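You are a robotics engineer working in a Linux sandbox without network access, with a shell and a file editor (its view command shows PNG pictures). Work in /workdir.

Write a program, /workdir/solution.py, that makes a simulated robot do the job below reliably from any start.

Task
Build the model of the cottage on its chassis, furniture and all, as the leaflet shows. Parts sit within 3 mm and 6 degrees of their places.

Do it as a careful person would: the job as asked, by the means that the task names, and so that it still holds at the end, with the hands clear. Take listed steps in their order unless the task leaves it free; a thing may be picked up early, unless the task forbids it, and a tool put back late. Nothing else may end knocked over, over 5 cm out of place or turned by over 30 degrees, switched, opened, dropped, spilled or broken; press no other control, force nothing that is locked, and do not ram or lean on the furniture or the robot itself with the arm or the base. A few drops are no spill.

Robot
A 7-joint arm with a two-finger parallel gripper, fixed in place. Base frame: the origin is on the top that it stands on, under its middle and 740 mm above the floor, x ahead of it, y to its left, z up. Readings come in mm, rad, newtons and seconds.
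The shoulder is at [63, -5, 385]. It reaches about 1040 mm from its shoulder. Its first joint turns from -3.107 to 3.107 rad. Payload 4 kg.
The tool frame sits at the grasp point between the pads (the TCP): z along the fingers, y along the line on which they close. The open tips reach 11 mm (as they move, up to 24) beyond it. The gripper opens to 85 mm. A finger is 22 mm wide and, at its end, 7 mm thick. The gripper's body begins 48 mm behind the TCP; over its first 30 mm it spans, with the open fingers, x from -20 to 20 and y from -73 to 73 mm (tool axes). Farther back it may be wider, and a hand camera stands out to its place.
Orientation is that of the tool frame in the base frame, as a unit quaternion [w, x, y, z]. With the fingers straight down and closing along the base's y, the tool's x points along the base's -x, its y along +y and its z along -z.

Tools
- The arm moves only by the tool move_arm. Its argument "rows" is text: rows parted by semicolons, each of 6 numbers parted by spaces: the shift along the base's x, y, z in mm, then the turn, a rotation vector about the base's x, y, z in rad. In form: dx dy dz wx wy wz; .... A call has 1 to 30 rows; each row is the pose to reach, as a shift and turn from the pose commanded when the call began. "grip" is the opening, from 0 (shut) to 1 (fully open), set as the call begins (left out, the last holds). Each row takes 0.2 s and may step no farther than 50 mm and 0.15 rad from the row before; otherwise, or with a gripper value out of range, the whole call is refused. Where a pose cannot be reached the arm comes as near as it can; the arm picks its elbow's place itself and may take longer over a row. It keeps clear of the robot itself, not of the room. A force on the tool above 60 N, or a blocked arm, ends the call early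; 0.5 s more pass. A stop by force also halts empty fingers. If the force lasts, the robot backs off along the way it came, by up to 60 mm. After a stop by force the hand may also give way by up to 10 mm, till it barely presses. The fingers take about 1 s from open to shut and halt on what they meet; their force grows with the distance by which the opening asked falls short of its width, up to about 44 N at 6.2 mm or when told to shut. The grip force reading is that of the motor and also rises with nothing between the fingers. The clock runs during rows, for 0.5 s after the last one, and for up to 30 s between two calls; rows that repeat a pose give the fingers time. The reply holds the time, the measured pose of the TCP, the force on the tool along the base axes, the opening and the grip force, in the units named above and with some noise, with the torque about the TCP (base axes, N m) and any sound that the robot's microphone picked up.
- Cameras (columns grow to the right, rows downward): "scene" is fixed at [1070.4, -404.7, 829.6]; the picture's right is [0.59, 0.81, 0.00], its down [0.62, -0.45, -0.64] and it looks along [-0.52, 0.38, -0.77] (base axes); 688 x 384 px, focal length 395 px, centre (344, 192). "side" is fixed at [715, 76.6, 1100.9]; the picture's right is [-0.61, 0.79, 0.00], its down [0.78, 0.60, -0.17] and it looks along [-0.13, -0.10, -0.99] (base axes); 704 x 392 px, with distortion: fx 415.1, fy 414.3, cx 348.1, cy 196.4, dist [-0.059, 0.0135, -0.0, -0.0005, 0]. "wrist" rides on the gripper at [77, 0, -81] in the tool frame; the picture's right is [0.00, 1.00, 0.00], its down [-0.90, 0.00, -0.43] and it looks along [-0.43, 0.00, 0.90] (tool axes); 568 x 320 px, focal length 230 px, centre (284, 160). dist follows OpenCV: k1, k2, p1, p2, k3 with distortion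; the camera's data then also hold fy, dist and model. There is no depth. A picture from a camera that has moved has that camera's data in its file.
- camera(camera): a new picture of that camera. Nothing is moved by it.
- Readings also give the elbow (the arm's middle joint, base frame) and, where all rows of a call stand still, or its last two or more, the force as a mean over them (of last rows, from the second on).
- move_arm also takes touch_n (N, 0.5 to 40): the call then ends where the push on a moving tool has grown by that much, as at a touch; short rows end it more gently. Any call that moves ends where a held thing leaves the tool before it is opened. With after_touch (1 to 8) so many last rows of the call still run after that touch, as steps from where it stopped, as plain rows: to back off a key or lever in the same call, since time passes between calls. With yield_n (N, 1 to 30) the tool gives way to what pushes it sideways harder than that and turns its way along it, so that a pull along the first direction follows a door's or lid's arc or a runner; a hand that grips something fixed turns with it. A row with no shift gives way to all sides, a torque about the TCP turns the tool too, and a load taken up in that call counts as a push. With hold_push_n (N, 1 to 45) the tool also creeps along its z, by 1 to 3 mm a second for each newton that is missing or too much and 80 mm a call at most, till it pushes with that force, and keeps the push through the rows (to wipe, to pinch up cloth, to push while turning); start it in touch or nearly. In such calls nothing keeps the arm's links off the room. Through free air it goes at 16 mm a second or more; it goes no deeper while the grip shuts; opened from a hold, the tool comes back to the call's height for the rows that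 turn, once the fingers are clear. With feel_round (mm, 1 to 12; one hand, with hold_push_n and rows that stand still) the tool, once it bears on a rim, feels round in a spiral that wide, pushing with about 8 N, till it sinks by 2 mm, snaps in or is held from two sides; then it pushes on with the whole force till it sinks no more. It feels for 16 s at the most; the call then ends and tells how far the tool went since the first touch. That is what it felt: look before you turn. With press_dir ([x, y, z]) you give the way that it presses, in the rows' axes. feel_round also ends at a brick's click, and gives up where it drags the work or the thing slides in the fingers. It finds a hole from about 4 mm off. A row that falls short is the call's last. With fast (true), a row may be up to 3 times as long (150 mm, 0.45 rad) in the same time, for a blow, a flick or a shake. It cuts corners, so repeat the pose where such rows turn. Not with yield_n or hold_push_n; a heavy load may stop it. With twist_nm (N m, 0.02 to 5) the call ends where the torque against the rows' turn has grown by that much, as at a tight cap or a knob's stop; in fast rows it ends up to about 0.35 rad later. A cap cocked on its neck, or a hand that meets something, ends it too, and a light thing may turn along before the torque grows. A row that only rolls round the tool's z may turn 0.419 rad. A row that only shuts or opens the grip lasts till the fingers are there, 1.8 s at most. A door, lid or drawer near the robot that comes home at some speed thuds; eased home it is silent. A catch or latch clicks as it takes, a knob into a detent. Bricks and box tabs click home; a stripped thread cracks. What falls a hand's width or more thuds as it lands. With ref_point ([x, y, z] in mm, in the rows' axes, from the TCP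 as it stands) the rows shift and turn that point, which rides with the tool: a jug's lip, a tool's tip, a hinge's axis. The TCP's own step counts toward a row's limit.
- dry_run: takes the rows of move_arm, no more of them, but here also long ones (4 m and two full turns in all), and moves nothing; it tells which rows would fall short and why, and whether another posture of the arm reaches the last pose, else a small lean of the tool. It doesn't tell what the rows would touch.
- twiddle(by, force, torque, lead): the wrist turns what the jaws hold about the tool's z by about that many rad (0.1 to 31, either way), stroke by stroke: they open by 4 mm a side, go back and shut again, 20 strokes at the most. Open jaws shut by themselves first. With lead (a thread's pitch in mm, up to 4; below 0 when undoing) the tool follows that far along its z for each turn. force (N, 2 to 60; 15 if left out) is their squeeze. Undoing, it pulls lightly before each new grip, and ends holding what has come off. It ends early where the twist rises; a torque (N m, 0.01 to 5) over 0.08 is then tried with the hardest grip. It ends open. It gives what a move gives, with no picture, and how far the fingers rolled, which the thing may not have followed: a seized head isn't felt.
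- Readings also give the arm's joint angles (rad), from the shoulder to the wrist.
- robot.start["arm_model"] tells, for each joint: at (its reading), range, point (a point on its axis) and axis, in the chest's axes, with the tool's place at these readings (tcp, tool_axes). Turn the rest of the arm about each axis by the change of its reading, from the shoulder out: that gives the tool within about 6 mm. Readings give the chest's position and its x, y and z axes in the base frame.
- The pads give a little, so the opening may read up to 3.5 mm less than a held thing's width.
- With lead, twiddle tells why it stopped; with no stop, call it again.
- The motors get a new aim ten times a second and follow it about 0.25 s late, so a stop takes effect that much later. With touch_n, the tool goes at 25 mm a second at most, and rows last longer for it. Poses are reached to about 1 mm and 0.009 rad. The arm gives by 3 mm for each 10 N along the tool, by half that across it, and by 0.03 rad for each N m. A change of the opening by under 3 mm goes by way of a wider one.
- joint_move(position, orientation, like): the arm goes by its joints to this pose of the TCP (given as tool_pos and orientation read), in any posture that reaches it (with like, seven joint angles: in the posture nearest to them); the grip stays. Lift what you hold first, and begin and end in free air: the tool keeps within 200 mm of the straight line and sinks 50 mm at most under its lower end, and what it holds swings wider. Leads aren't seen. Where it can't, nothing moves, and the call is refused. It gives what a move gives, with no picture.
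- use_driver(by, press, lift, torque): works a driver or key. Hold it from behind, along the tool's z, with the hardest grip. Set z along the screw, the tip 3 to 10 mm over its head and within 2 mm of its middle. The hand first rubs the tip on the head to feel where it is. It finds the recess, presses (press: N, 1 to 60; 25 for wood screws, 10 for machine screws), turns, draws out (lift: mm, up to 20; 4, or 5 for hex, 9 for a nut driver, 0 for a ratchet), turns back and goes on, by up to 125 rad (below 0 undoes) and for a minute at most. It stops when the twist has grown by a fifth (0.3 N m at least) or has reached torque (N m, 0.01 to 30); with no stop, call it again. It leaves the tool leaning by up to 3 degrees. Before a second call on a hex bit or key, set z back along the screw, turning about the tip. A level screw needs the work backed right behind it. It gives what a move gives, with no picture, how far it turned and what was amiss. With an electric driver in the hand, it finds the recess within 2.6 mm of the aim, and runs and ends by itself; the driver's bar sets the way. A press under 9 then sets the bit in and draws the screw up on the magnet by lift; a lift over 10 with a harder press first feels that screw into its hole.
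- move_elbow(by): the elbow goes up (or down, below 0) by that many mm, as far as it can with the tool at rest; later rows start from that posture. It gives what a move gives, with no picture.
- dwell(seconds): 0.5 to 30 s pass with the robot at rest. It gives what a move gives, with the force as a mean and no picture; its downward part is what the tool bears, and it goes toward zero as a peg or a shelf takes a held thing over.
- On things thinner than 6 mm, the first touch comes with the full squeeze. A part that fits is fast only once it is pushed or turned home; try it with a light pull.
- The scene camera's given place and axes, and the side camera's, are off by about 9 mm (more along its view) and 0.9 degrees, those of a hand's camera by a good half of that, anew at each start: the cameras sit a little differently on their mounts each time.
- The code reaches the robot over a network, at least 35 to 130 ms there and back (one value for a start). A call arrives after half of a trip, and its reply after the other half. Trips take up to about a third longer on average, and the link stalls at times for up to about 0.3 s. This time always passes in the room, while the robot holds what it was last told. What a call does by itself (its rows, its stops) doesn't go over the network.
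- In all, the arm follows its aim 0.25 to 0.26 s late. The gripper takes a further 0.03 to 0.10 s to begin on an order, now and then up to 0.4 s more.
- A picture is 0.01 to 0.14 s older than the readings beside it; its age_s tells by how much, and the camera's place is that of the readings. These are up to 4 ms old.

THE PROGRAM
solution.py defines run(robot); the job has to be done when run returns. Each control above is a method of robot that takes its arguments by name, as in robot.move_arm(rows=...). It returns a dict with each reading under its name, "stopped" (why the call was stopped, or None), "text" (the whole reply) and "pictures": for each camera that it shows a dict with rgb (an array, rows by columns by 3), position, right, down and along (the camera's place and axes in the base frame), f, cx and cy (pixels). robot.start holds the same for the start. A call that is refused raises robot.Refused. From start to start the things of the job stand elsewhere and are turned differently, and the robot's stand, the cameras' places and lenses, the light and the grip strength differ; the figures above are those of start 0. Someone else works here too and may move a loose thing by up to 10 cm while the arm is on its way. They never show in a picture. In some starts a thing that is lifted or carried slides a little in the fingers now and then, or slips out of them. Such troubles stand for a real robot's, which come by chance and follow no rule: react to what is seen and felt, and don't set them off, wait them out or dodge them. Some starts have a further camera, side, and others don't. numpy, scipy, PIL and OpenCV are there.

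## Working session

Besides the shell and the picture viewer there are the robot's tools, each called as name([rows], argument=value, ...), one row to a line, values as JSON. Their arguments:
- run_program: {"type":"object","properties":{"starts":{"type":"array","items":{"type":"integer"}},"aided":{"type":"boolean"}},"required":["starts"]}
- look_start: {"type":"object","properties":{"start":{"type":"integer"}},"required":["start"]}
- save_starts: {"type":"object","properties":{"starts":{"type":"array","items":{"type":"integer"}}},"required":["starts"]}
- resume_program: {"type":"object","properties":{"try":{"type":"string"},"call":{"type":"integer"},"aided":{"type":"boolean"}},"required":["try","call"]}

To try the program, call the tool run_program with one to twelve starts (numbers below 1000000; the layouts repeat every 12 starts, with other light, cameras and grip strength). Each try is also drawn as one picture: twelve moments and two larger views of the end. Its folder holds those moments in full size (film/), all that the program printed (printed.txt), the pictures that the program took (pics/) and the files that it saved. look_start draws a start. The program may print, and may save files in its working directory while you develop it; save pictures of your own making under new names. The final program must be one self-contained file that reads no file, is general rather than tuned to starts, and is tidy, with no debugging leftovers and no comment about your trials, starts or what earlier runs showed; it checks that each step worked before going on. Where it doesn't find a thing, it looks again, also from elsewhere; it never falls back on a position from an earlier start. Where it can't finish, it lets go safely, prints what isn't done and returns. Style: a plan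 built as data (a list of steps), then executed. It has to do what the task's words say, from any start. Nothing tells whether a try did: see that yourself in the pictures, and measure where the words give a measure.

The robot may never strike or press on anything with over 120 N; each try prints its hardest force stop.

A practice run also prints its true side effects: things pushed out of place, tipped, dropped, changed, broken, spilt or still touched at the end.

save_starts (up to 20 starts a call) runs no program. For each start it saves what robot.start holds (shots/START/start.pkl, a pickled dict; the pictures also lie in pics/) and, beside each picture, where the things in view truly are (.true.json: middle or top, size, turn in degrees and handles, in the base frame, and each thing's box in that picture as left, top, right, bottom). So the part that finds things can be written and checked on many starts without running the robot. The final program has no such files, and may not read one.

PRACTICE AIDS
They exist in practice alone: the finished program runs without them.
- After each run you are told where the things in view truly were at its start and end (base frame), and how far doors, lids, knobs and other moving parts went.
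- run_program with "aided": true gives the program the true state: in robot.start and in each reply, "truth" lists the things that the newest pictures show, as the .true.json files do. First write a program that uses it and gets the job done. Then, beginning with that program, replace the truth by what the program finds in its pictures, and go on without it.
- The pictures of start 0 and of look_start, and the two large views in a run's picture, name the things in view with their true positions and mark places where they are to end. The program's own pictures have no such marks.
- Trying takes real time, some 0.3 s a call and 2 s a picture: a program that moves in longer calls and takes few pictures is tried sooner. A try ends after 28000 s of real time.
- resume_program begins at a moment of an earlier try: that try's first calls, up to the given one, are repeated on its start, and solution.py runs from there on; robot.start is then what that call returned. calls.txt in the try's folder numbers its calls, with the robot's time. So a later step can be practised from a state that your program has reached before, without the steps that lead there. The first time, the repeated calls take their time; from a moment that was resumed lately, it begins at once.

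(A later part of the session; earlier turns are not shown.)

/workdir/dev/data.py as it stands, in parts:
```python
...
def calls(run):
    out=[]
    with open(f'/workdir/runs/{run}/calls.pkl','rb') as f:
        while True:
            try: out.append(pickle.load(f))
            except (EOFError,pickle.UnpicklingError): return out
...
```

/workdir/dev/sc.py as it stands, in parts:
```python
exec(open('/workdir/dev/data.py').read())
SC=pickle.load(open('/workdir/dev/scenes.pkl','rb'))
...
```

```bash
cd /workdir; cat src/s8_site.py src/s9_builder.py
```

```text
# ---------------------------------------------------------------- getting about and keeping track

FAIR, SURE = 0.5, 0.8
SAFE_HEIGHT = 320.0
UNCALIBRATED = (15, 15, 8, 1, 1, 3)


def vantage(target, yaw, tilt, distance):
    """The tool pose from which the hand's camera looks at a point."""
    R = about("z", yaw) @ about("y", -tilt) @ DOWN
    return pose(target - R @ MOUNT[:3, 2] * distance - R @ MOUNT[:3, 3], R)


def eye_of(T):
    return (T @ MOUNT)[:3, 3]


def in_sight(T, points):
    """Which points the hand's camera shows well from a tool pose, past the fingers."""
    q = apply(inverse(T @ MOUNT), points)
    across, down = np.abs(q[:, 0]) / q[:, 2].clip(1), q[:, 1] / q[:, 2].clip(1)
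    return (across < 1.12) & (np.abs(down) < 0.58) & ((down < 0.1) | (across < 0.2)) & (np.linalg.norm(q, axis=1) < 460)


class Site:
    """The things on the table as last seen, and the arm that moves among them, no lower than least_height."""

    def __init__(self, robot):
        self.arm = Arm(robot)
        self.things = {"robot": Thing(ROBOT_STAND, np.eye(4))}
        self.least_height = SAFE_HEIGHT - 40
        self.table = np.zeros((0, 2))
        self.hold = None

    @property
    def house(self):
        return self.things["chassis"]

    @property
    def bench(self):
        return Area(self.house.pose, (-600, 640), (-340, 220))

    def bodies(self, *without):
        return [body for name, thing in self.things.items() if name not in without for body in thing.pieces(*without)]

    def load(self, T):
        return Body(self.arm.held.shape, T @ self.arm.held.pose)

    def movers(self, T):
        return [Body(hand(round(self.arm.opening)), T)] + ([self.load(T)] if self.arm.held else [])

    def travel(self, T):
        """Go to a tool pose over everything that stands on the table."""
        arm, bodies = self.arm, self.bodies()
        for height in range(120, 441, 20):
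            start = arm.lifted(arm.aim, height)
            way = [start, *arm.swing(start, arm.lifted(T, height))]
            if all(room(self.movers(P), []) > self.least_height for P in way) and all(
                    room(self.movers(P), bodies) > 22 for P in way):
                break
        arrived = arm.follow(through(arm.aim, start) + way[1:] + through(way[-1], T) + [T] * 2)
        if not arrived and (arm.reply["stopped"] or max(gap(arm.now, T)) > 8):
            raise Trouble("the arm was held up on its way")
        arm.settle(8)

    def look(self):
        """A view from the hand; a held part that has slid between the pads is followed in it."""
        view = self.arm.look()
        if self.arm.held:
            part, tool = self.load(view.carrier), view.carrier
            kept = fit([view], part, slack=(0.3, 0.5, 0.3, 0.3, 0.3, 0.3), frame=tool, radii=(2, 1.5))
            slid = fit([view], part, slack=(3, 0.5, 5, 0.3, 5, 0.3), frame=tool, radii=(12, 6, 3, 1.5))
            trace("hold", kept.share, slid.share, slid.count, six(inverse(tool) @ slid.pose @ inverse(self.arm.held.pose), np.eye(4)), "true", truth_off(part, tool))  # dev
            if slid.share > kept.share + 0.25:
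                self.arm.held = Body(part.shape, self.hold.centred(inverse(tool) @ slid.pose))
            view.cover(self.load(tool))
        return view

    def look_at(self, target, distance, yaws=range(0, 360, 30), tilt=0):
        """A list with one view of a point, from the handiest of these headings; empty if none is open."""
        arm, bodies = self.arm, self.bodies()
        spots = [(vantage(target, yaw, other, distance), abs(other - tilt)) for other in (0, 20, -20, 35) for yaw in yaws]
        spots = [(len(arm.swing(arm.aim, T)) + 2 * off, T) for T, off in spots
                 if arm.reaches(T) and abs(arm.polar(T)[5]) < 165]
        screens = [body for body in bodies if body.distance(target[None])[0] > 1]
        for _, T in sorted(spots, key=lambda spot: spot[0]):
            if room(self.movers(T), bodies) > 25 and not any(body.hides(eye_of(T), target[None])[0] for body in screens):
                self.travel(T)
                return [self.look()]
        return []

    def survey(self, area, height=230):
        """Views that together show an area twice over, as far as it can be seen."""
        arm, bodies, points = self.arm, self.bodies(), area.points(40, 15)
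        points = points[np.linalg.norm(points - arm.shoulder * (1, 1, 0), axis=1) < 920]
        spots = [self.house.pose @ pose((x, y, height), about("z", yaw) @ about("y", -tilt) @ DOWN) for x, y, yaw, tilt
                 in itertools.product(range(-500, 601, 100), range(-300, 61, 90), range(0, 360, 45), (0, 15))]
        spots = [T for T in spots if arm.reaches(T) and abs(arm.polar(T)[5]) < 165]
        eyes, shown = np.array([eye_of(T) for T in spots]), np.array([in_sight(T, points) for T in spots])
        need, chosen, views = np.full(len(points), 2), [], []
        while len(chosen) < 10 and (gains := shown @ (need * (need + 1) / 2)).max() >= 8:
            best = gains.argmax()
            if room(self.movers(spots[best]), bodies) > 25:
                chosen.append(spots[best])
                hidden = np.any([body.hides(eyes[best], points) for body in bodies], axis=0)
                need = np.maximum(need - (shown[best] & ~hidden), 0)
                shown[np.linalg.norm(eyes - eyes[best], axis=1) < 100] = False
            shown[best] = False
        while chosen:
            self.travel(chosen.pop(int(np.argmin([len(arm.swing(arm.aim, T)) for T in chosen]))))
            views.append(self.look())
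        return views

    def locate(self, name, thing, area, views):
        """Find a thing in an area, with closer looks at the best matches while there is doubt; False if not there."""
        shape, others = thing.whole().shape, self.bodies(name)
        finds = search(views, shape, area, others, thing.symmetry)
        for turn in (0, 180, 90, None) if finds else ():
            best = max(finds, key=lambda find: find.score)
            rival = max((find.score for find in finds
                         if max(gap(nearest_twin(find.pose, thing.symmetry, best.pose), best.pose)) > 12), default=0)
            trace("locate", name, best.paints, best.edges, rival, best.pose[:3, 3], yaw_of(best.pose), len(views))  # dev
            if best.edges > FAIR and best.score > (rival + 0.05 if turn is None else max(rival + 0.2, SURE)):
                thing.pose = nearest_twin(best.pose, thing.symmetry, thing.pose)
                self.things[name] = thing
                return True
            if turn is not None:
                middle = apply(best.pose, shape.middle)
                views += self.look_at(middle, 200 + shape.radius, yaw_of(views[-1].carrier) + turn + np.arange(-60, 61, 30))
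                finds = [find for find in finds if np.linalg.norm(apply(find.pose, shape.middle) - middle) > 30]
                finds += search(views, shape, around(middle, 30), others, thing.symmetry) or [Find(best.pose, 0, 0)]
        return False

    def relocate(self, name):
        """Find a thing that a view did not show where it was: by a better look, close by, then all over the bench."""
        thing = self.things[name]
        body = thing.whole()
        if any(self.sight(name, view, 0.55, 0) for view in self.look_at(body.middle, 200 + body.shape.radius)):
            return
        for area, height in ((around(body.middle, 150), 250), (self.bench, 290)):
            if self.locate(name, thing, area, self.survey(area, height)):
                return
        raise Trouble(f"the {name} is nowhere to be seen")

    def sight(self, name, view, least=0.4, too_few=30):
        """Bring a thing's pose up to date with a view; False if enough of it should show, but too little does."""
        thing = self.things[name]
        body = thing.whole()
        found = fit([view], body, self.bodies(name), frame=pose(body.middle), radii=(6, 3, 1.5))
        trace("sight", name, found.share, found.count, 0.0, six(found.pose, thing.pose))  # dev
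        if found.share > max(least, 0.4):
            thing.pose = found.pose
        return found.share > least or found.count < too_few

    def find_chassis(self):
        """Find the chassis and calibrate the hand's camera on it."""
        arm = self.arm
        home = arm.lifted(arm.aim, SAFE_HEIGHT)
        arm.go(home)
        view = arm.look_from_outside()
        for turn in range(0, 420, 60):
            score, hint = outlines([Canvas(view, CHASSIS)], CHASSIS, np.eye(4), around(arm.shoulder, 850), 1, 1)[0]
            trace("hint", score, hint[:3, 3], yaw_of(hint))  # dev
            if score > 0.3 and self.calibrate_at(hint[:3, 3]):
                return
            self.travel(turned(raised(home, 60), turn, home[:3, 3]))
            view = arm.look()
        raise Trouble("the chassis is nowhere to be seen")

    def calibrate_at(self, spot):
        views = self.look_at(spot + (0, 0, DECK), 400)
        hints = [T for view in views
                 for _, T in outlines([Canvas(view, CHASSIS)], CHASSIS, np.eye(4), around(spot, 160), 1, 3)]
        fits = [fit(views, Body(CHASSIS, T), slack=UNCALIBRATED, radii=(8, 5, 3, 2)) for T in hints]
        trace("confirm", np.array([found.share for found in fits]))  # dev
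        fits = [found for found in sorted(fits, key=lambda found: -found.share)[:1] if found.share > 0.4]
        if not fits:
            return False
        rough, self.least_height = flat(*fits[0].pose[:2, 3], 0, yaw_of(fits[0].pose)), 150
        for x, yaw, distance in ((-40, 0, 270), (90, 90, 230), (100, 180, 270), (-30, 270, 290)):
            views += self.look_at(apply(rough, (x, 0, DECK)), distance, yaw_of(rough) + yaw + np.array([0, 25, -25]))
        fits += [fit([view], Body(CHASSIS, rough), slack=UNCALIBRATED, radii=(12, 8, 5, 3, 2)) for view in views[1:]]
        good = [(view, found.pose) for view, found in zip(views, fits) if found.share > 0.55]
        trace("cal", np.array([found.share for found in fits]))  # dev
        self.least_height = SAFE_HEIGHT - 40
        if len(good) >= 3:
            views, guesses = zip(*good)
            found = calibrate(views, CHASSIS, guesses)
            trace("calibrated", found.share, found.pose[:3, 3], yaw_of(found.pose), six(self.arm.lens.mount, MOUNT))  # dev
            if found.share > 0.65:
                self.things["chassis"] = Thing(CHASSIS, found.pose)
                balance(views, found.pose)
                return True
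        self.arm.lens.mount = MOUNT
        return False

    def find_leaflet(self):
        """Find the leaflet behind the chassis; until then the arm travels high enough to pass over it."""
        house = self.house.pose
        for x in (40, -120, 200):
            for view in self.look_at(apply(house, (x, 150, 0)), 480, yaw_of(house) + np.array([90, 60, 120])):
                score, T = match_print(view, [house @ flat(0, 250, 0, yaw) for yaw in range(-30, 31, 6)], lattice(300, 15))
                score, T = match_print(view, [T @ flat(0, 0, 0, yaw) for yaw in range(-6, 7, 2)], lattice(30, 5))
                trace("leaflet", score, (inverse(house) @ T)[:3, 3], yaw_of(inverse(house) @ T))  # dev
                if score > 0.62:
                    self.things["leaflet"], self.least_height = Thing(LEAFLET, T), 105
                    return

    def find_parts(self):
        """Find the loose parts and the holders, the plainest first; those not found are sought again from other heights."""
        waiting = {step.name: Thing(step.kind.shape, np.eye(4), step.kind.symmetry) for step in PLAN}
        for name, (shape, symmetry) in HOLDERS.items():
            riders = {step.name: Body(step.kind.shape, flat(*step.slot)) for step in PLAN if step.holder == name}
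            waiting[name] = Thing(shape, np.eye(4), symmetry, riders)
        missing = SEARCH_ORDER
        for height in (230, 290, 200):
            views = self.survey(self.bench, height)
            missing = [name for name in missing if not self.locate(name, waiting[name], self.bench, views)]
            if not missing:
                break
        else:
            raise Trouble("not found: " + ", ".join(missing))
        self.table = np.vstack([apply(thing.pose, thing.shape.corners)[:, :2]
                                for name, thing in self.things.items() if name not in ("robot", "leaflet")])

# ---------------------------------------------------------------- building

DOWNWARD = [0, 0, -1]
ATTEMPTS = 14


def seated(body, goal):
    """Whether a part is at its goal pose: down all round, and neither aside nor askew."""
    rise = (apply(body.pose, body.shape.corners) - apply(goal, body.shape.corners))[:, 2]
    aside = np.linalg.norm((body.middle - apply(goal, body.shape.middle))[:2])
    return rise.mean() < 2 and rise.max() < 3.5 and aside < 2.7 and gap(body.pose, goal)[1] < 5


class Builder(Site):
    """Carries out the steps of the plan."""

    def owner(self, name):
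        """The name of the thing that a part stands in, or its own."""
        return next((key for key, thing in self.things.items() if name in thing.riders), name)

    def part(self, name):
        thing = self.things[self.owner(name)]
        return thing.rider(name) if name in thing.riders else thing.whole()

    def planner(self, step, part):
        goals = [Body(part.shape, T) for T in twins(self.house.pose @ flat(*step.place), step.kind.symmetry)]
        return Planner(self.arm, step.kind, part, goals, self.bodies(step.name), self.table)

    def approach(self, step):
        """Hover over the part as it is now seen; gives the carry planned for it."""
        for _ in range(4):
            before = self.part(step.name)
            carry = self.planner(step, before).plan()
            if not carry:
                raise Trouble("there is no way to take hold of it")
            trace("plan", lean_of(carry.hold.grasp(before)), lean_of(carry.goal @ carry.hold.tool), carry.hold.width, carry.hold.skew, carry.lift[-1], carry.relay, carry.goal[2, 2])  # dev
            self.arm.set_fingers(carry.hold.wide)
            self.travel(backed(carry.hold.grasp(before), HOVER))
            if not self.sight(self.owner(step.name), self.look()):
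                self.relocate(self.owner(step.name))
                if max(gap(self.part(step.name).pose, before.pose)) < 4:
                    self.travel(backed(carry.hold.grasp(before), HOVER))
            if max(gap(self.part(step.name).pose, before.pose)) < 4:
                return carry
        raise Trouble("it does not stay where it is seen")

    def take(self, step, carry):
        """Grip the part and lift it free."""
        arm, hold, owner, part = self.arm, carry.hold, self.owner(step.name), self.part(step.name)
        grasp = hold.grasp(part)
        if arm.go(grasp, touch_n=8):
            arm.settle()
        if gap(arm.now, grasp)[0] < 4:
            arm.set_fingers(0)
        trace("grip", six(arm.now, grasp), arm.opening, hold.width)  # dev
        if abs(arm.opening - hold.width) > 3.5:
            arm.set_fingers(hold.wide)
            arm.go(backed(arm.aim, HOVER), step=15)
            self.relocate(owner)
            raise Trouble("the fingers did not close on it")
        self.hold, arm.held_width = hold, arm.opening
        arm.held = Body(part.shape, hold.centred(inverse(arm.now) @ hold.aligned(part)))
        if owner == step.name:
            del self.things[owner]
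        else:
            del self.things[owner].riders[step.name]
            self.things[owner].symmetry = 1
        first, *later = [shifted(arm.aim, by) for by in carry.lift]
        if not arm.follow(line(arm.aim, first, 5) + through(first, *later)):
            raise Trouble("it does not come free")

    def tool_for(self, T, rise=0.0, shift=(0, 0, 0)):
        """The tool pose that puts the held part at a pose, or above and beside it (along the chassis' axes)."""
        return shifted(raised(T, rise), self.house.pose[:3, :3] @ shift) @ inverse(self.arm.held.pose)

    def height_over(self, T):
        return self.load(self.arm.now).pose[2, 3] - T[2, 3]

    def let_go(self):
        arm = self.arm
        arm.held = None
        arm.follow([arm.aim] * 2, opening=self.hold.loose)
        arm.go(backed(arm.aim, HOVER), step=15)
        arm.settle(8)

    def put_down(self, step, stop):
        """Stand the held part on the table."""
        arm = self.arm
        self.travel(self.tool_for(stop, 45))
        self.look()
        arm.settle()
        arm.follow(line(arm.aim, self.tool_for(stop, 14), 8) + line(self.tool_for(stop, 14), self.tool_for(stop, -4), 2), touch_n=4)
        trace("put", six(self.load(arm.now).pose, stop), bool(arm.reply["stopped"]))  # dev
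        if self.height_over(stop) > 20:
            arm.go(raised(arm.aim, 40))
            raise Trouble("something is in the way on the table")
        self.things[step.name] = Thing(step.kind.shape, stop, step.kind.symmetry)
        self.let_go()

    def set_aside(self, step):
        """Stand the held part on the table, so that it can be taken afresh."""
        stop = self.planner(step, self.load(self.arm.now)).stop_for(self.hold)
        if stop is None:
            raise Trouble("there is no room to put it down")
        self.put_down(step, stop)

    def line_up(self, step, place):
        """Bring the held part to just above its place, by sight of both."""
        arm, house = self.arm, self.house
        low = step.depth + 12
        high = max(house.whole().shape.high[2] + 16 - place[2, 3], low + 5)
        for _ in range(3):
            before = house.pose
            self.travel(self.tool_for(house.pose @ place, high, np.add(step.aside, step.peek)))
            if not self.sight("chassis", self.look()):
                self.relocate("chassis")
                if not self.planner(step, self.load(arm.now)).room_to_leave(Body(step.kind.shape, house.pose @ place), self.hold):
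                    raise Trouble("this hold no longer suits its place")
                if max(gap(house.pose, before)) > 3:
                    continue
                self.travel(self.tool_for(house.pose @ place, high, step.aside))
            over, near = [self.tool_for(house.pose @ place, rise, step.aside) for rise in (high, low)]
            arm.go(over)
            if arm.go(near, touch_n=8) and self.sight("chassis", self.look(), 0.2, 60):
                arm.go(self.tool_for(house.pose @ place, low - 2))
                arm.settle()
                return
            trace("TROUBLE no way down")  # dev
            arm.go(over, step=15)
        raise Trouble("the way down to its place is not clear")

    def seat(self, step, goal):
        """Lower the part into its place, and feel for that where it stops short; False if it stays on the rim."""
        arm = self.arm
        arm.follow(line(arm.aim, self.tool_for(goal, -2), 2), touch_n=4)
        first = self.height_over(goal)
        trace("down", six(self.load(arm.now).pose, goal), bool(arm.reply["stopped"]))  # dev
        arm.follow([arm.aim] * 4, hold_push_n=12, press_dir=DOWNWARD, **({"feel_round": 2.5} if first > 1.8 else {}))
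        trace("push", six(self.load(arm.now).pose, goal), arm.reply["text"].split("\n")[-1][-130:] if first > 1.8 else "")  # dev
        last = self.height_over(goal)
        return last < step.depth - 4 or first - last > step.depth - 2

    def inspect(self, step, place):
        """Look at the part that was let go, from above and from the side, and note whether it sits in its place."""
        shape, views = step.kind.shape, [self.look()]
        self.house.riders[step.name] = Body(shape, place)
        self.sight("chassis", views[0])
        goal, others = self.house.pose @ place, self.bodies(step.name)
        centre = goal @ pose(shape.middle)
        starts = [(0, 0), (5, 0), (step.depth, 0)] + ([(5, 4), (5, -4)] if shape.high[0] > 40 else [])
        starts = [raised(centre @ pose(rot=about("y", tilt)), rise) @ pose(-shape.middle) for rise, tilt in starts]
        for yaws in ((90, 65, 115, 270, 245, 295), (30, 150, 210, 330)):
            views += self.look_at(apply(centre, (0, 0, 0.6 * shape.middle[2])), 250, yaw_of(goal) + np.array(yaws), 20)
            fits = [fit(views, Body(shape, T), others, (1, 1, 3, 2, 3, 1.5), centre) for T in starts]
            best = max(fits, key=lambda found: found.share + 0.08 * seated(Body(shape, found.pose), goal))
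            trace("sits", np.array([f.share for f in fits]), best.count, six(best.pose, goal), seated(Body(shape, best.pose), goal), len(views), "true", truth_off(Body(shape, goal), goal))  # dev
            if best.share > 0.45 and seated(Body(shape, best.pose), goal):
                return
        del self.house.riders[step.name]
        if best.share > 0.45:
            self.things[step.name] = Thing(shape, best.pose, step.kind.symmetry)
        raise Trouble("it does not sit in its place")

    def insert(self, step, place):
        self.line_up(step, place)
        if not self.seat(step, self.house.pose @ place):
            self.arm.go(raised(self.arm.aim, 20), shifted(raised(self.arm.aim, 25), self.house.pose[:3, :3] @ step.aside), step=5)
            raise Trouble("it does not go into its place")
        self.let_go()
        self.inspect(step, place)

    def move(self, step):
        """Carry the part one stage on: into its place, or to a stop on the table from which that is easier."""
        carry = self.approach(step)
        place = inverse(self.house.pose) @ carry.goal
        self.take(step, carry)
        if carry.relay:
            self.put_down(step, carry.goal)
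        else:
            self.insert(step, place)

    def find_fallen(self, step):
        arm = self.arm
        spot = arm.now[:3, 3]
        trace("FALLEN", spot)  # dev
        arm.go(arm.lifted(arm.aim, 200), step=20)
        arm.set_fingers(FULL_OPENING)
        self.survey(around(spot, 130), 250)
        t = truth_of(step, spot)  # dev
        trace("surveyed", t)  # dev
        for yaw in (0, 120, 240):
            self.look_at(np.array(t["centre"] if t else spot * (1, 1, 0.2)), 280, yaw + np.arange(-30, 31, 30), 20)
        keep_state(self, step, spot)  # dev

    def carry_out(self, step):
        """Bring one part into its place, from whatever state the last attempt has left it in."""
        trace("=====", step.name, self.arm.reply["time_s"], time.process_time())  # dev
        for _ in range(ATTEMPTS):
            try:
                if self.arm.held:
                    self.set_aside(step)
                elif self.owner(step.name) in self.things:
                    self.move(step)
                else:
                    self.find_fallen(step)
                    return  # dev
            except Trouble as trouble:
                print(f"{step.name}: {trouble}; trying again")
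                trace("TROUBLE", trouble)  # dev
                if _ > 4: raise  # dev
            if self.owner(step.name) == "chassis":
                return
        raise Trouble(f"the {step.name} would not go into its place")

    def withdraw(self):
        """Lower anything still held until it bears on something, let go of it, and raise the hand clear."""
        arm = self.arm
        with contextlib.suppress(Trouble):
            if arm.held:
                arm.go(raised(arm.aim, -self.load(arm.aim).bounds[0][2] - 3), step=10, touch_n=4)
                self.let_go()
        arm.go(arm.lifted(arm.aim, SAFE_HEIGHT))


def run(robot):
    global REC  # dev
    robot = REC = Recorder(robot)  # dev
    watchdog(45)  # dev
    builder, left = Builder(robot), list(PLAN)
    try:
        builder.find_chassis()
        builder.find_leaflet()
        builder.find_parts()
        while left:
            builder.carry_out(left[0])
            left.pop(0)
    except (Trouble, robot.Refused) as trouble:
        print(f"Stopped: {trouble}. Not in place: {', '.join(step.name for step in left)}.")
    builder.withdraw()
    trace("END", len(left), builder.arm.reply["time_s"], time.process_time())  # dev
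```

```bash
cd /workdir; cat dev/build.py dev/data.py dev/ev.py dev/lib.py dev/pics.py dev/ed.py
```

```text
import sys,glob
final='final' in sys.argv
text=''.join(open(f).read()+'\n' for f in sorted(glob.glob('/workdir/src/s*.py')))
if final: text=''.join(l for l in text.splitlines(True) if not l.rstrip().endswith('# dev'))
else: text+=open('/workdir/dev/rec.py').read().replace('@DROPS@',sys.argv[1] if len(sys.argv)>1 else '0, 0, 0')
text=text.rstrip()+'\n'
compile(text,'solution.py','exec'); open('/workdir/solution.py','w').write(text); print(len(text.splitlines()),'lines')
exec(open('/workdir/dev/lib.py').read())
import re,collections
def calls(run):
    out=[]
    with open(f'/workdir/runs/{run}/calls.pkl','rb') as f:
        while True:
            try: out.append(pickle.load(f))
            except (EOFError,pickle.UnpicklingError): return out
def lens_of(run):
    l=[l for l in open(f'/workdir/runs/{run}/trace.txt') if 'calibrated' in l][-1]
    v=np.array(re.findall(r'\[([^\]]*)\]',l)[-1].split(),float); return Lens(MOUNT@nudge(np.r_[v[:3],np.radians(v[3:])]))
def view_at(L,n,lens):
    r=[L[i][2] for i in range(n) if 'tool_pos' in L[i][2]][-1]; p=L[n][2]['pictures']['wrist']
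    return wview(p,lens,r['tool_pos'],r['grip_width'])
def six(A,B):
    D=inverse(B)@A; return np.r_[D[:3,3],np.degrees(rotvec(D))]
def vecs(l): return [np.array(x.split(),float) for x in re.findall(r'\[([-\d. ]+)\]',l)]
class Run:
    def __init__(s,run):
        s.name=run; s.L=calls(run); s.lens=lens_of(run); s.lines=[l.rstrip() for l in open(f'/workdir/runs/{run}/trace.txt')]
        l=[l for l in s.lines if 'calibrated' in l][-1]; s.ncal=int(l.split()[0][1:]); s.H=flat(*vecs(l)[0][:2],0,float(l.split(']')[1].split()[0]))
        s.cams=[n for n,(k,kw,r) in enumerate(s.L) if k=='camera' and kw['camera']=='wrist']
        balance([s.view(n) for n in s.cams if n<=s.ncal],s.H)
        s.first=int([l for l in s.lines if ' locate ' in l][0].split()[0][1:])
        l=[l for l in s.lines if ' leaflet ' in l][-1]; s.nleaf=int(l.split()[0][1:]); s.leaflet=s.H@flat(*vecs(l)[0][:2],0,float(l.split()[-1]))
        s.bench=Area(s.H,(-600,640),(-340,220))
    def view(s,n): return view_at(s.L,n,s.lens)
    def survey(s): return [s.view(n) for n in s.cams if s.nleaf<n<=s.first]
    def at(s,step,tag):
        cur=None; out=[]
        for l in s.lines:
            w=l.split()
            if len(w)<2: continue
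            if w[1]=='=====': cur=' '.join(w[2:-1])
            elif cur==step and w[1]==tag: out.append((int(w[0][1:]),l))
        return out
import sys,re,glob
import numpy as np
def vecs(l): return [np.array(x.split(),float) for x in re.findall(r'\[([-\d. ]+)\]',l)]
for d in sorted(glob.glob(f'/workdir/runs/{sys.argv[1]}*')):
    print('--',d.split('/')[-1]); step=''; last=None; out=[]
    for l in open(d+'/trace.txt'):
        w=l.split()
        if len(w)<2: continue
        if w[1]=='=====': step=' '.join(w[2:-1]); last=None
        elif w[1]=='hold' and 'true [' in l:
            t=vecs(l)[-1]
            if (np.abs(t[:3]).max()>3 or t[4]>2) and (last is None or np.abs(t-last).max()>1.5): out.append(f'{w[0]} {step} true {t.round(0).astype(int)}'); last=t
        elif w[1]=='sight' and float(l.split('[')[0].split()[-3])<0.4 and int(l.split('[')[0].split()[-2])>=30: out.append(f'{w[0]} {step} lost {" ".join(l.split("[")[0].split()[2:])}')
        elif w[1] in('TROUBLE','SHORT'): out.append(f'{w[0]} {step} '+' '.join(w[2:]).split('chest')[0][:110])
    print('; '.join(out[:int(sys.argv[2])]))
import os; os.environ["OPENBLAS_NUM_THREADS"]="1"
import sys,os,glob,pickle,time; sys.path.insert(0,'/workdir/dev')
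for _f in sorted(glob.glob('/workdir/src/s*.py')): exec(compile(open(_f).read(),_f,'exec'))
from util import save, up, mosaic
np.set_printoptions(suppress=True,linewidth=200,precision=2)
def tool_pose(reply):
    w, x, y, z = reply["orientation"]
    return pose(reply["tool_pos"], Rotation.from_quat([x, y, z, w]).as_matrix())
def rgb(v): return (np.clip(v.light,0,1)**(1/2.2)*255+.5).astype(np.uint8)
def campose(p):
    u,_,vt=np.linalg.svd(np.array([p['right'],p['down'],p['along']]).T); return pose(p['position'],u@vt)
def trace(*a): pass
def wview(p,lens,pos,grip):
    c=pose(pos,campose(p)[:3,:3]@MOUNT[:3,:3].T); return View(p,lens,c,Body(fingers(round(grip)),c))
def survey_log(k):
    L=pickle.load(open(glob.glob(f'/workdir/runs/0[01][09]_start{k}/log.pkl')[0],'rb'))
    lens=Lens(MOUNT.copy()); V=[wview(l,lens,l['tool_pos'],l['grip']) for l in L[1:]]
    return L,None,V
def draw(v,bodies,K=2,crop=None,col=(255,0,255),size=None):
    im=rgb(v); lo=np.zeros(2,int)
    if crop is not None:
        c=v.pixels(apply(crop.pose,crop.shape.corners)); lo=np.clip(c.min(0)-8,0,v.size-12).astype(int); hi=np.clip(c.max(0)+8,lo+12,v.size).astype(int)
        im=im[lo[1]:hi[1],lo[0]:hi[0]]
        if size: K=size/(hi-lo).max()
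    im=up(im,K)
    for b in bodies:
        P=apply(b.pose,b.shape.points); vis=~b.hides(v.eye,P)
        for u in (v.pixels(P[vis])-lo)*K:
            if np.abs(u).max()<5000: cv2.circle(im,tuple(u.astype(int)),1 if K>=2 else 0,col,-1)
    return im
KINDS={'bed':BED,'kitchen':KITCHEN,'sofa':SOFA,'window':WINDOW,'steps':STAIR,'chimney':CHIMNEY,'porch roof':PORCH_ROOF,'main roof':MAIN_ROOF}
def holder_body(name,T):
    return Body(joined(RACK if name=='rack' else POST_STAND,*[Body(s.kind.shape,flat(*s.slot)) for s in PLAN if s.holder==name]),T)
def truth_poses(truth):
    out={}; posts=[]
    for t in truth:
        T=flat(t['centre'][0],t['centre'][1],0,t['yaw']); n=t['name']
        if n=='porch post': posts.append(T)
        elif n=='notched wall': out['rack']=T@flat(0,-30)
        elif n=='model chassis': out['chassis']=T@flat(-15,8.5)
        elif n.split()[-1] in ('bed','kitchen','sofa','window'): out[n.split()[-1]]=T
        elif n=='main roof': out[n]=T
    if len(posts)==4: out['post stand']=pose(np.mean([p[:3,3] for p in posts],0),posts[0][:3,:3])
    return out
SHAPES={**{k:v.shape for k,v in KINDS.items()},'chassis':CHASSIS,'rack':holder_body('rack',np.eye(4)).shape,'post stand':holder_body('post stand',np.eye(4)).shape,'leaflet':LEAFLET}
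exec(open('/workdir/dev/lib.py').read())
def calls(run):
    out=[]
    with open(f'/workdir/runs/{run}/calls.pkl','rb') as f:
        while True:
            try: out.append(pickle.load(f))
            except EOFError: return out
if __name__=='__main__':
    L=calls(sys.argv[1]); ims=[]
    for n in sys.argv[2:]:
        a,b=(map(int,n.split('-')) if '-' in n else (int(n),int(n)))
        for i in range(a,min(b+1,len(L))):
            for cam,p in (L[i][2].get('pictures') or {}).items():
                im=np.array(p['rgb']); cv2.putText(im,str(i),(3,15),0,.5,(255,255,0)); ims.append(im)
    save('/tmp/a.png',mosaic(ims,3 if len(ims)>4 else 2))
def sub(p,*pairs):
    p='/workdir/src/'+p; s=open(p).read()
    for a,b in pairs:
        assert s.count(a)==1,(a,s.count(a)); s=s.replace(a,b)
    open(p,'w').write(s)
```

```bash
cd /workdir; cat runs/016_start144/trace.txt | cut -c1-220; ls runs/016_start144 runs/016_start144/film
```

```text
#2 hint 0.55 [462.73 -108.34 0.00] 135.41
#5 confirm [0.91 0.27 0.37]
#14 cal [0.91 0.96 0.96 0.94 0.96]
#14 calibrated 0.94 [469.71 -122.19 0.00] 135.79 [1.55 1.91 7.86 0.09 0.02 0.09]
#16 leaflet 0.88 [23.92 189.56 0.00] -8.00
#36 locate rack 0.41 0.70 0.43 [699.39 -314.54 0.00] 143.78 10
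#36 locate main roof 0.25 0.62 0.69 [220.62 59.77 0.00] 142.92 10
#38 locate main roof 0.26 0.65 0.70 [220.26 59.74 0.00] 142.72 11
#38 locate post stand 0.64 0.77 0.34 [323.06 166.22 0.00] -144.63 11
#38 locate porch roof 0.66 0.66 0.82 [253.14 275.80 0.00] -119.71 11
#38 locate bed 0.37 0.83 0.40 [702.67 -65.85 0.00] 121.44 11
#38 locate sofa 0.62 0.84 0.67 [519.19 57.18 0.00] -172.70 11
#38 locate steps 0.62 0.76 0.83 [472.25 177.50 0.00] -107.70 11
#38 locate window 0.43 0.79 0.83 [429.60 136.95 0.00] -42.98 11
#38 locate kitchen 0.39 0.76 0.38 [648.06 16.77 0.00] 159.67 11
#38 locate chimney 0.00 0.73 0.43 [287.77 -101.05 0.00] -174.33 11
#40 locate chimney 0.06 0.82 0.43 [287.88 -100.86 0.00] 6.39 12
#40 ===== sofa 115.60 49.88
#40 plan 0.00 0.00 20 0.00 [0.00 0.00 60.00] False 1.00
#43 sight sofa 0.80 94 0.00 [0.02 0.02 0.00 0.00 0.00 0.13]
#46 grip [-0.02 0.35 -0.34 -0.11 -0.01 0.09] 0.00 20
#50 sight sofa 0.00 125 0.00 [0.00 0.00 0.00 0.00 0.00 -0.00]
#71 locate sofa 0.56 0.84 0.72 [549.48 14.74 0.00] -169.86 10
#71 TROUBLE the fingers did not close on it
#71 plan 0.00 0.00 20 0.00 [0.00 0.00 60.00] False 1.00
#74 sight sofa 0.75 94 0.00 [-0.70 -0.12 0.00 0.00 0.00 -0.35]
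#77 grip [0.09 -0.21 -0.24 0.00 0.00 0.15] 19.80 20
#80 hold 0.66 0.66 63 [0.70 0.05 0.58 0.03 -1.35 0.00] true [-0.20 0.20 -0.40 -0.10 0.00]
#80 sight chassis 0.93 571 0.00 [-0.14 -0.08 0.00 0.00 0.00 0.02]
#83 hold 0.65 0.63 63 [0.65 0.05 0.63 0.02 -1.32 0.00] true [-0.00 0.00 -0.40 -0.10 0.00]
#83 sight chassis 0.92 568 0.00 [0.18 -0.01 0.00 0.00 0.00 -0.02]
#86 down [-0.64 0.48 9.40 0.00 0.00 0.31] True
#87 push [-0.23 -0.42 0.10 0.04 -0.11 0.27] stopped in row 4: it sank and bears again, or is held from two sides; the commanded pose is now the measured one
#91 sight chassis 0.94 595 0.00 [0.05 0.06 0.00 0.00 0.00 0.00]
#93 sits [0.74 0.53 0.38] 174 [-0.24 0.02 -0.17 0.27 0.18 0.58] True 2 true [-0.70 -0.60 0.90 0.20 0.00]
#93 ===== kitchen 202.80 56.36
#93 plan 0.00 0.00 60 0.00 [0.00 0.00 60.00] False 1.00
#96 sight kitchen 0.71 121 0.00 [0.07 0.05 0.00 0.00 0.00 0.32]
#99 grip [0.05 -0.19 0.18 -0.09 -0.07 0.09] 59.40 60
#101 INJECTED 4
#101 TROUBLE it slipped from the fingers
#101 FALLEN [649.50 27.10 77.60]
#124 surveyed {'name': 'model kitchen', 'centre': [645.0, 28.0, 18.0], 'size': [60.0, 41.0, 35.0], 'yaw': -171.0, 'tilt': 0, 'foot_top_z': [0.0, 35.0]}
#130 ===== bed 257.30 58.29
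#130 plan 0.00 0.00 38 0.00 [0.00 0.00 60.00] False 1.00
#133 sight bed 0.82 109 0.00 [0.55 -0.36 0.00 0.00 0.00 -0.22]
#136 grip [-0.09 -0.05 -0.39 0.00 0.00 -0.12] 38.00 38
#139 hold 0.69 0.69 100 [-0.36 0.05 -0.15 -0.03 0.29 0.05] true [0.00 -0.10 -0.70 0.30 0.00]
#139 sight chassis 0.90 412 0.00 [-0.02 -0.40 0.00 0.00 0.00 0.00]
#142 hold 0.69 0.69 100 [-0.25 0.00 -0.14 -0.04 0.04 0.02] true [0.40 0.30 -0.60 0.30 0.00]
#142 sight chassis 0.91 319 0.00 [0.06 0.16 0.00 0.00 0.00 -0.04]
#145 down [0.07 -0.40 -0.20 -0.06 -0.15 -0.16] True
#146 push [-0.14 -0.43 -0.40 -0.11 -0.04 0.05] 
#150 sight chassis 0.91 498 0.00 [-0.06 -0.16 0.00 0.00 0.00 -0.00]
#152 sits [0.80 0.80 0.37] 168 [-0.73 0.15 -0.76 -0.24 -0.02 0.12] True 2 true [0.20 0.10 0.00 0.20 0.00]
#152 ===== entrance wall 292.00 59.82
#152 plan 0.00 0.00 6 0.00 [0.00 0.00 60.00] False 1.00
#155 sight rack 0.58 457 0.00 [0.10 0.14 0.00 0.00 0.00 0.02]
#158 grip [0.01 -0.31 0.20 -0.11 0.04 -0.10] 6.20 6
#159 TROUBLE it slipped from the fingers
#159 FALLEN [667.50 -262.40 145.50]
#182 surveyed {'name': 'entrance wall', 'centre': [687.0, -236.0, 38.0], 'size': [89.0, 6.0, 78.0], 'yaw': 144.0, 'tilt': 60, 'foot_top_z': [15.0, 60.0]}
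#188 ===== end wall 351.50 61.50
#188 plan 10.00 10.00 6 0.00 [0.00 0.00 60.00] False 1.00
#191 sight rack 0.56 405 0.00 [-0.27 -0.43 0.00 0.00 0.00 -0.02]
#194 grip [0.25 0.20 -0.12 0.23 -0.06 0.05] 6.10 6
#197 hold 0.70 0.70 29 [-0.16 0.13 0.06 -0.02 -0.25 0.10] true [-0.10 -0.30 -1.10 0.20 0.00]
#197 sight chassis 0.90 771 0.00 [-0.11 0.22 0.00 0.00 0.00 0.01]
#200 hold 0.71 0.70 30 [0.16 0.12 -0.05 -0.03 -0.37 0.17] true [-0.70 0.30 -1.00 0.20 0.00]
#200 sight chassis 0.88 661 0.00 [0.08 0.04 0.00 0.00 0.00 0.00]
#203 down [0.07 -0.33 -0.29 0.02 0.13 0.06] True
#204 push [0.03 -0.54 -0.39 0.28 0.16 0.08] 
#208 sight chassis 0.91 863 0.00 [0.45 -0.03 0.00 0.00 0.00 0.02]
#210 sits [0.79 0.65 0.56 0.44 0.79] 107 [0.07 -0.73 -0.81 -0.50 -0.21 -0.24] True 2 true [0.30 -0.50 0.00 0.20 0.00]
#210 ===== partition 389.80 62.93
#210 plan 15.00 15.00 6 0.00 [0.00 0.00 60.00] False 1.00
#213 sight rack 0.61 345 0.00 [0.35 0.06 0.00 0.00 0.00 -0.02]
#216 grip [0.18 0.04 -0.05 -0.09 -0.10 0.07] 5.90 6
#219 hold 0.71 0.66 29 [0.39 0.16 -1.51 -0.02 1.94 0.08] true [0.10 0.10 -0.60 0.30 0.00]
#219 sight chassis 0.82 736 0.00 [-0.62 -0.03 0.00 0.00 0.00 0.02]
#222 hold 0.57 0.58 25 [-0.07 0.11 0.71 -0.02 0.70 0.06] true [0.30 -0.10 -1.20 0.30 0.00]
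#222 sight chassis 0.86 643 0.00 [0.33 -0.17 0.00 0.00 0.00 -0.04]
#225 down [0.14 0.48 -0.40 0.06 0.03 -0.09] True
#226 push [0.19 0.77 -0.50 0.18 -0.00 0.05] 
#230 sight chassis 0.85 839 0.00 [-0.20 0.19 0.00 0.00 0.00 0.01]
#232 sits [0.86 0.71 0.70 0.54 0.52] 105 [-0.20 0.38 -0.17 0.00 0.09 0.04] True 2 true [0.20 0.10 0.00 0.20 0.00]
#232 ===== notched wall 426.60 64.13
#232 plan 0.00 0.00 6 0.00 [0.00 0.00 60.00] False 1.00
#235 sight rack 0.43 316 0.00 [0.29 -0.14 0.00 0.00 0.00 0.09]
#238 grip [0.22 0.21 0.20 -0.15 0.29 -0.04] 6.00 6
#241 hold 0.58 0.66 62 [0.81 0.32 -0.89 0.08 -0.13 0.09] true [0.70 0.40 -0.90 -0.10 0.00]
#241 sight chassis 0.87 453 0.00 [0.10 0.33 0.00 0.00 0.00 0.06]
#244 hold 0.63 0.70 62 [1.04 0.33 -1.25 0.01 0.07 0.10] true [0.90 0.40 -0.40 -0.00 0.00]
#244 sight chassis 0.83 383 0.00 [-0.12 -0.32 0.00 0.00 0.00 0.01]
#247 down [0.40 0.04 -0.63 0.02 -0.03 0.11] False
#248 push [0.33 -0.17 -0.73 0.02 -0.03 0.11] 
#252 sight chassis 0.84 479 0.00 [0.11 0.39 0.00 0.00 0.00 -0.05]
#254 sits [0.79 0.61 0.61 0.53 0.51] 242 [-0.24 0.25 -0.29 0.20 -0.22 -0.11] True 2 true [-0.80 -0.60 0.00 0.20 0.00]
#254 ===== long wall 464.90 65.32
#254 plan 0.00 0.00 6 0.00 [0.00 0.00 60.00] False 1.00
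#257 sight rack 0.55 231 0.00 [0.24 0.20 0.00 0.00 0.00 0.09]
#260 grip [0.42 0.21 -0.20 0.00 0.00 0.04] 6.20 6
#263 hold 0.66 0.56 50 [-0.24 -0.16 -8.22 -0.02 6.29 -0.12] true [0.80 0.10 -0.80 0.20 0.00]
#263 sight chassis 0.72 527 0.00 [0.09 -0.35 0.00 0.00 0.00 -0.11]
#266 hold 0.60 0.46 56 [-0.82 -0.10 -10.10 -0.04 10.70 -0.16] true [0.60 -0.40 -0.50 0.20 0.00]
#266 sight chassis 0.63 452 0.00 [-0.30 -0.15 0.00 0.00 0.00 0.00]
#269 down [0.93 0.02 -0.60 -0.11 -0.04 0.16] True
#270 push [1.14 0.01 -0.70 -0.06 -0.15 0.16] 
#274 sight chassis 0.69 642 0.00 [0.21 0.06 0.00 0.00 0.00 0.06]
#276 sits [0.81 0.60 0.47 0.46 0.60] 206 [0.56 0.18 0.58 -0.02 -0.03 0.03] True 2 true [1.00 0.00 0.00 0.30 0.00]
#276 ===== railing 504.90 66.49
#276 plan 0.00 0.00 6 0.00 [0.00 0.00 60.00] False 1.00
#279 sight rack 0.37 164 0.00 [-0.36 0.18 0.00 0.00 0.00 -0.13]
#281 sight rack 0.49 148 0.00 [-0.44 -0.58 0.00 0.00 0.00 -0.19]
#301 locate rack 0.54 0.75 1.23 [699.50 -314.51 0.00] 143.77 10
#303 locate rack 0.54 0.75 1.23 [699.50 -314.51 0.00] 143.77 11
#305 locate rack 0.54 0.75 1.23 [699.50 -314.51 0.00] 143.77 12
#307 locate rack 0.54 0.75 1.23 [699.50 -314.51 0.00] 143.77 13
#309 grip [2.48 -0.69 -21.10 -0.07 -0.22 -0.12] 22.50 6
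#314 sight rack 0.48 152 0.00 [0.34 -0.59 0.00 0.00 0.00 0.05]
#334 locate rack 0.55 0.73 1.24 [699.48 -314.53 0.00] 143.77 10
#336 locate rack 0.55 0.73 1.24 [699.48 -314.53 0.00] 143.77 11
#338 locate rack 0.55 0.73 1.24 [699.48 -314.53 0.00] 143.77 12
#340 locate rack 0.55 0.73 1.24 [699.48 -314.53 0.00] 143.77 13
#360 locate rack 0.55 0.66 1.09 [699.62 -314.40 0.00] -126.11 10
#362 locate rack 0.57 0.66 1.12 [699.56 -314.19 0.00] -126.20 11
#364 locate rack 0.57 0.57 1.13 [699.47 -314.12 0.00] -126.23 12
#366 locate rack 0.60 0.63 1.15 [699.32 -314.25 0.00] 53.78 13
#366 TROUBLE the fingers did not close on it
#366 TROUBLE there is no way to take hold of it
#366 TROUBLE there is no way to take hold of it
#366 TROUBLE there is no way to take hold of it
#366 TROUBLE there is no way to take hold of it
#366 TROUBLE there is no way to take hold of it
#367 END 10 661.50 90.18
runs/016_start144:
calls.pkl
calls.txt
film
film.png
pics
printed.txt
solution.py
states.pkl
trace.txt

runs/016_start144/film:
00_0s.png
01_26s.png
02_55s.png
03_90s.png
04_139s.png
05_173s.png
06_235s.png
07_292s.png
08_364s.png
09_452s.png
10_562s.png
11_662s.png
```

```bash
cd /workdir; cat > /tmp/t.py <<'E'
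exec(open('/workdir/dev/data.py').read())
L=calls('016_start144')
for n in (44,45,46,157,158,159,160):
    k,kw,r=L[n]; print(n,k,{a:(b if a!='rows' else b[-200:]) for a,b in kw.items()}); print('   ',r['text'].replace('\n',' | ')[-600:])
E
python /tmp/t.py; cat runs/016_start144/printed.txt; python dev/pics.py 016_start144 184 186 188 307
```

```text
44 move_arm {'rows': '7 -0.01167 -35.00000 0.00000 0.00000 0.00114;-0.01455 -0.02334 -70.00000 0.00000 0.00000 0.00228;-0.01455 -0.02334 -70.00000 0.00000 0.00000 0.00228;-0.01455 -0.02334 -70.00000 0.00000 0.00000 0.00228', 'touch_n': 8}
    time_s: 127.2 | tool_pos: [521.5, 56.9, 37.2] | orientation: [0.001, 0.998, 0.064, 0.0] | ft_force: [0.9, 0.1, -0.4] | mean force: [0.0, -0.21, -0.04] | moment: [0.03, 0.02, -0.01] | grip_width: 35.7 | grip_force: 0.0 | joint angles: [0.182, 0.935, 0.094, 1.796, -0.183, 0.419, 0.168] | elbow: [394.6, 55.6, 631.8] | joints allow a turn about the tool's z of: [4.014, -4.014] | chest position: [0.1, -0.0, 384.9] | chest axes: [[1.0, 0.0, 0.0], [0.0, 1.0, 0.0], [0.0, 0.0, 1.0]]
45 joint_move {'position': [519.1753555787847, 57.15183907807977, 37.464572323506474], 'orientation': [0.0, 0.9979002745846335, 0.06476914376393231, 0.0], 'like': [0.182, 0.935, 0.094, 1.796, -0.183, 0.419, 0.168]}
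    time_s: 128.1 | tool_pos: [519.1, 56.8, 37.8] | orientation: [0.001, 0.998, 0.064, 0.0] | ft_force: [-1.1, 0.7, -0.3] | moment: [-0.01, -0.02, 0.01] | grip_width: 35.7 | grip_force: 0.0 | joint angles: [0.183, 0.93, 0.093, 1.806, -0.183, 0.412, 0.169] | elbow: [392.1, 55.2, 636.6] | chest position: [0.1, -0.0, 384.9] | chest axes: [[1.0, 0.0, 0.0], [0.0, 1.0, 0.0], [0.0, 0.0, 1.0]]
46 move_arm {'rows': '0.00000 0.00000 0.00000 0.00000 0.00000 0.00000', 'grip': 0.0}
    time_s: 129.6 | tool_pos: [519.2, 56.8, 37.8] | orientation: [0.001, 0.998, 0.064, 0.0] | ft_force: [-0.9, 0.3, 0.0] | mean force: [-0.09, -0.04, -0.05] | moment: [0.02, -0.03, 0.01] | grip_width: 0.0 | grip_force: 28.0 | joint angles: [0.183, 0.93, 0.093, 1.805, -0.183, 0.414, 0.168] | elbow: [392.1, 55.2, 636.6] | joints allow a turn about the tool's z of: [4.014, -4.014] | chest position: [0.1, -0.0, 384.9] | chest axes: [[1.0, 0.0, 0.0], [0.0, 1.0, 0.0], [0.0, 0.0, 1.0]]
157 joint_move {'position': [668.0032328850192, -260.74613864951937, 86.59958406153235], 'orientation': [0.0, 0.9505013280168676, -0.3107204940749338, 0.0], 'like': [-0.302, 1.169, 0.283, 0.927, -0.293, 1.079, -0.075]}
    time_s: 302.7 | tool_pos: [668.3, -260.5, 86.5] | orientation: [0.001, 0.951, -0.31, 0.0] | ft_force: [0.8, -1.0, -0.2] | moment: [0.0, 0.01, -0.01] | grip_width: 22.0 | grip_force: 0.0 | joint angles: [-0.3, 1.173, 0.283, 0.922, -0.293, 1.079, -0.077] | elbow: [430.6, -118.1, 547.1] | chest position: [0.1, -0.0, 384.9] | chest axes: [[1.0, 0.0, 0.0], [0.0, 1.0, 0.0], [0.0, 0.0, 1.0]]
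158 move_arm {'rows': '0.00000 0.00000 0.00000 0.00000 0.00000 0.00000', 'grip': 0.0}
    time_s: 304.0 | tool_pos: [668.2, -260.5, 86.4] | orientation: [0.001, 0.951, -0.31, 0.0] | ft_force: [0.0, 0.2, 0.5] | mean force: [0.13, 0.01, 0.0] | moment: [0.01, 0.03, -0.01] | grip_width: 6.2 | grip_force: 32.2 | joint angles: [-0.3, 1.173, 0.281, 0.923, -0.293, 1.079, -0.077] | elbow: [430.6, -118.1, 547.1] | joints allow a turn about the tool's z of: [3.316, -3.665] | chest position: [0.1, -0.0, 384.9] | chest axes: [[1.0, 0.0, 0.0], [0.0, 1.0, 0.0], [0.0, 0.0, 1.0]]
159 move_arm {'rows': '0000;0.00000 0.00000 25.00000 0.00000 0.00000 0.00000;0.00000 0.00000 35.00000 0.00000 0.00000 0.00000;0.00000 0.00000 45.00000 0.00000 0.00000 0.00000;0.00000 0.00000 60.00000 0.00000 0.00000 0.00000'}
    time_s: 306.5 | tool_pos: [667.5, -262.4, 145.5] | orientation: [0.001, 0.951, -0.31, 0.0] | ft_force: [0.5, -0.2, -0.4] | moment: [-0.01, 0.01, 0.0] | grip_width: 0.2 | grip_force: 26.0 | joint angles: [-0.302, 1.094, 0.29, 0.899, -0.276, 1.18, -0.086] | elbow: [416.2, -115.4, 575.3] | joints allow a turn about the tool's z of: [3.316, -3.491] | chest position: [0.1, -0.0, 384.9] | chest axes: [[1.0, 0.0, 0.0], [0.0, 1.0, 0.0], [0.0, 0.0, 1.0]] | stopped in row 7: the held thing left the tool; the commanded pose is now the measured one
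160 move_arm {'rows': ';0.00000 0.00000 36.33333 0.00000 -0.00000 0.00000;0.00000 0.00000 54.50000 0.00000 -0.00000 0.00000;0.00000 0.00000 54.50000 0.00000 -0.00000 0.00000;0.00000 0.00000 54.50000 0.00000 -0.00000 0.00000'}
    time_s: 308.1 | tool_pos: [668.5, -262.1, 200.2] | orientation: [0.001, 0.951, -0.31, 0.0] | ft_force: [-0.4, 0.3, -0.3] | mean force: [-0.18, 0.1, 0.16] | moment: [-0.02, -0.03, -0.02] | grip_width: 0.2 | grip_force: 25.6 | joint angles: [-0.304, 1.037, 0.295, 0.84, -0.262, 1.293, -0.099] | elbow: [405.3, -113.0, 598.7] | joints allow a turn about the tool's z of: [3.142, -3.491] | chest position: [0.1, -0.0, 384.9] | chest axes: [[1.0, 0.0, 0.0], [0.0, 1.0, 0.0], [0.0, 0.0, 1.0]]
sofa: the fingers did not close on it; trying again
kitchen: it slipped from the fingers; trying again
entrance wall: it slipped from the fingers; trying again
railing: the fingers did not close on it; trying again
railing: there is no way to take hold of it; trying again
railing: there is no way to take hold of it; trying again
railing: there is no way to take hold of it; trying again
railing: there is no way to take hold of it; trying again
railing: there is no way to take hold of it; trying again
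Stopped: there is no way to take hold of it. Not in place: railing, post 1, post 2, post 3, post 4, window, porch roof, main roof, steps, chimney.
```

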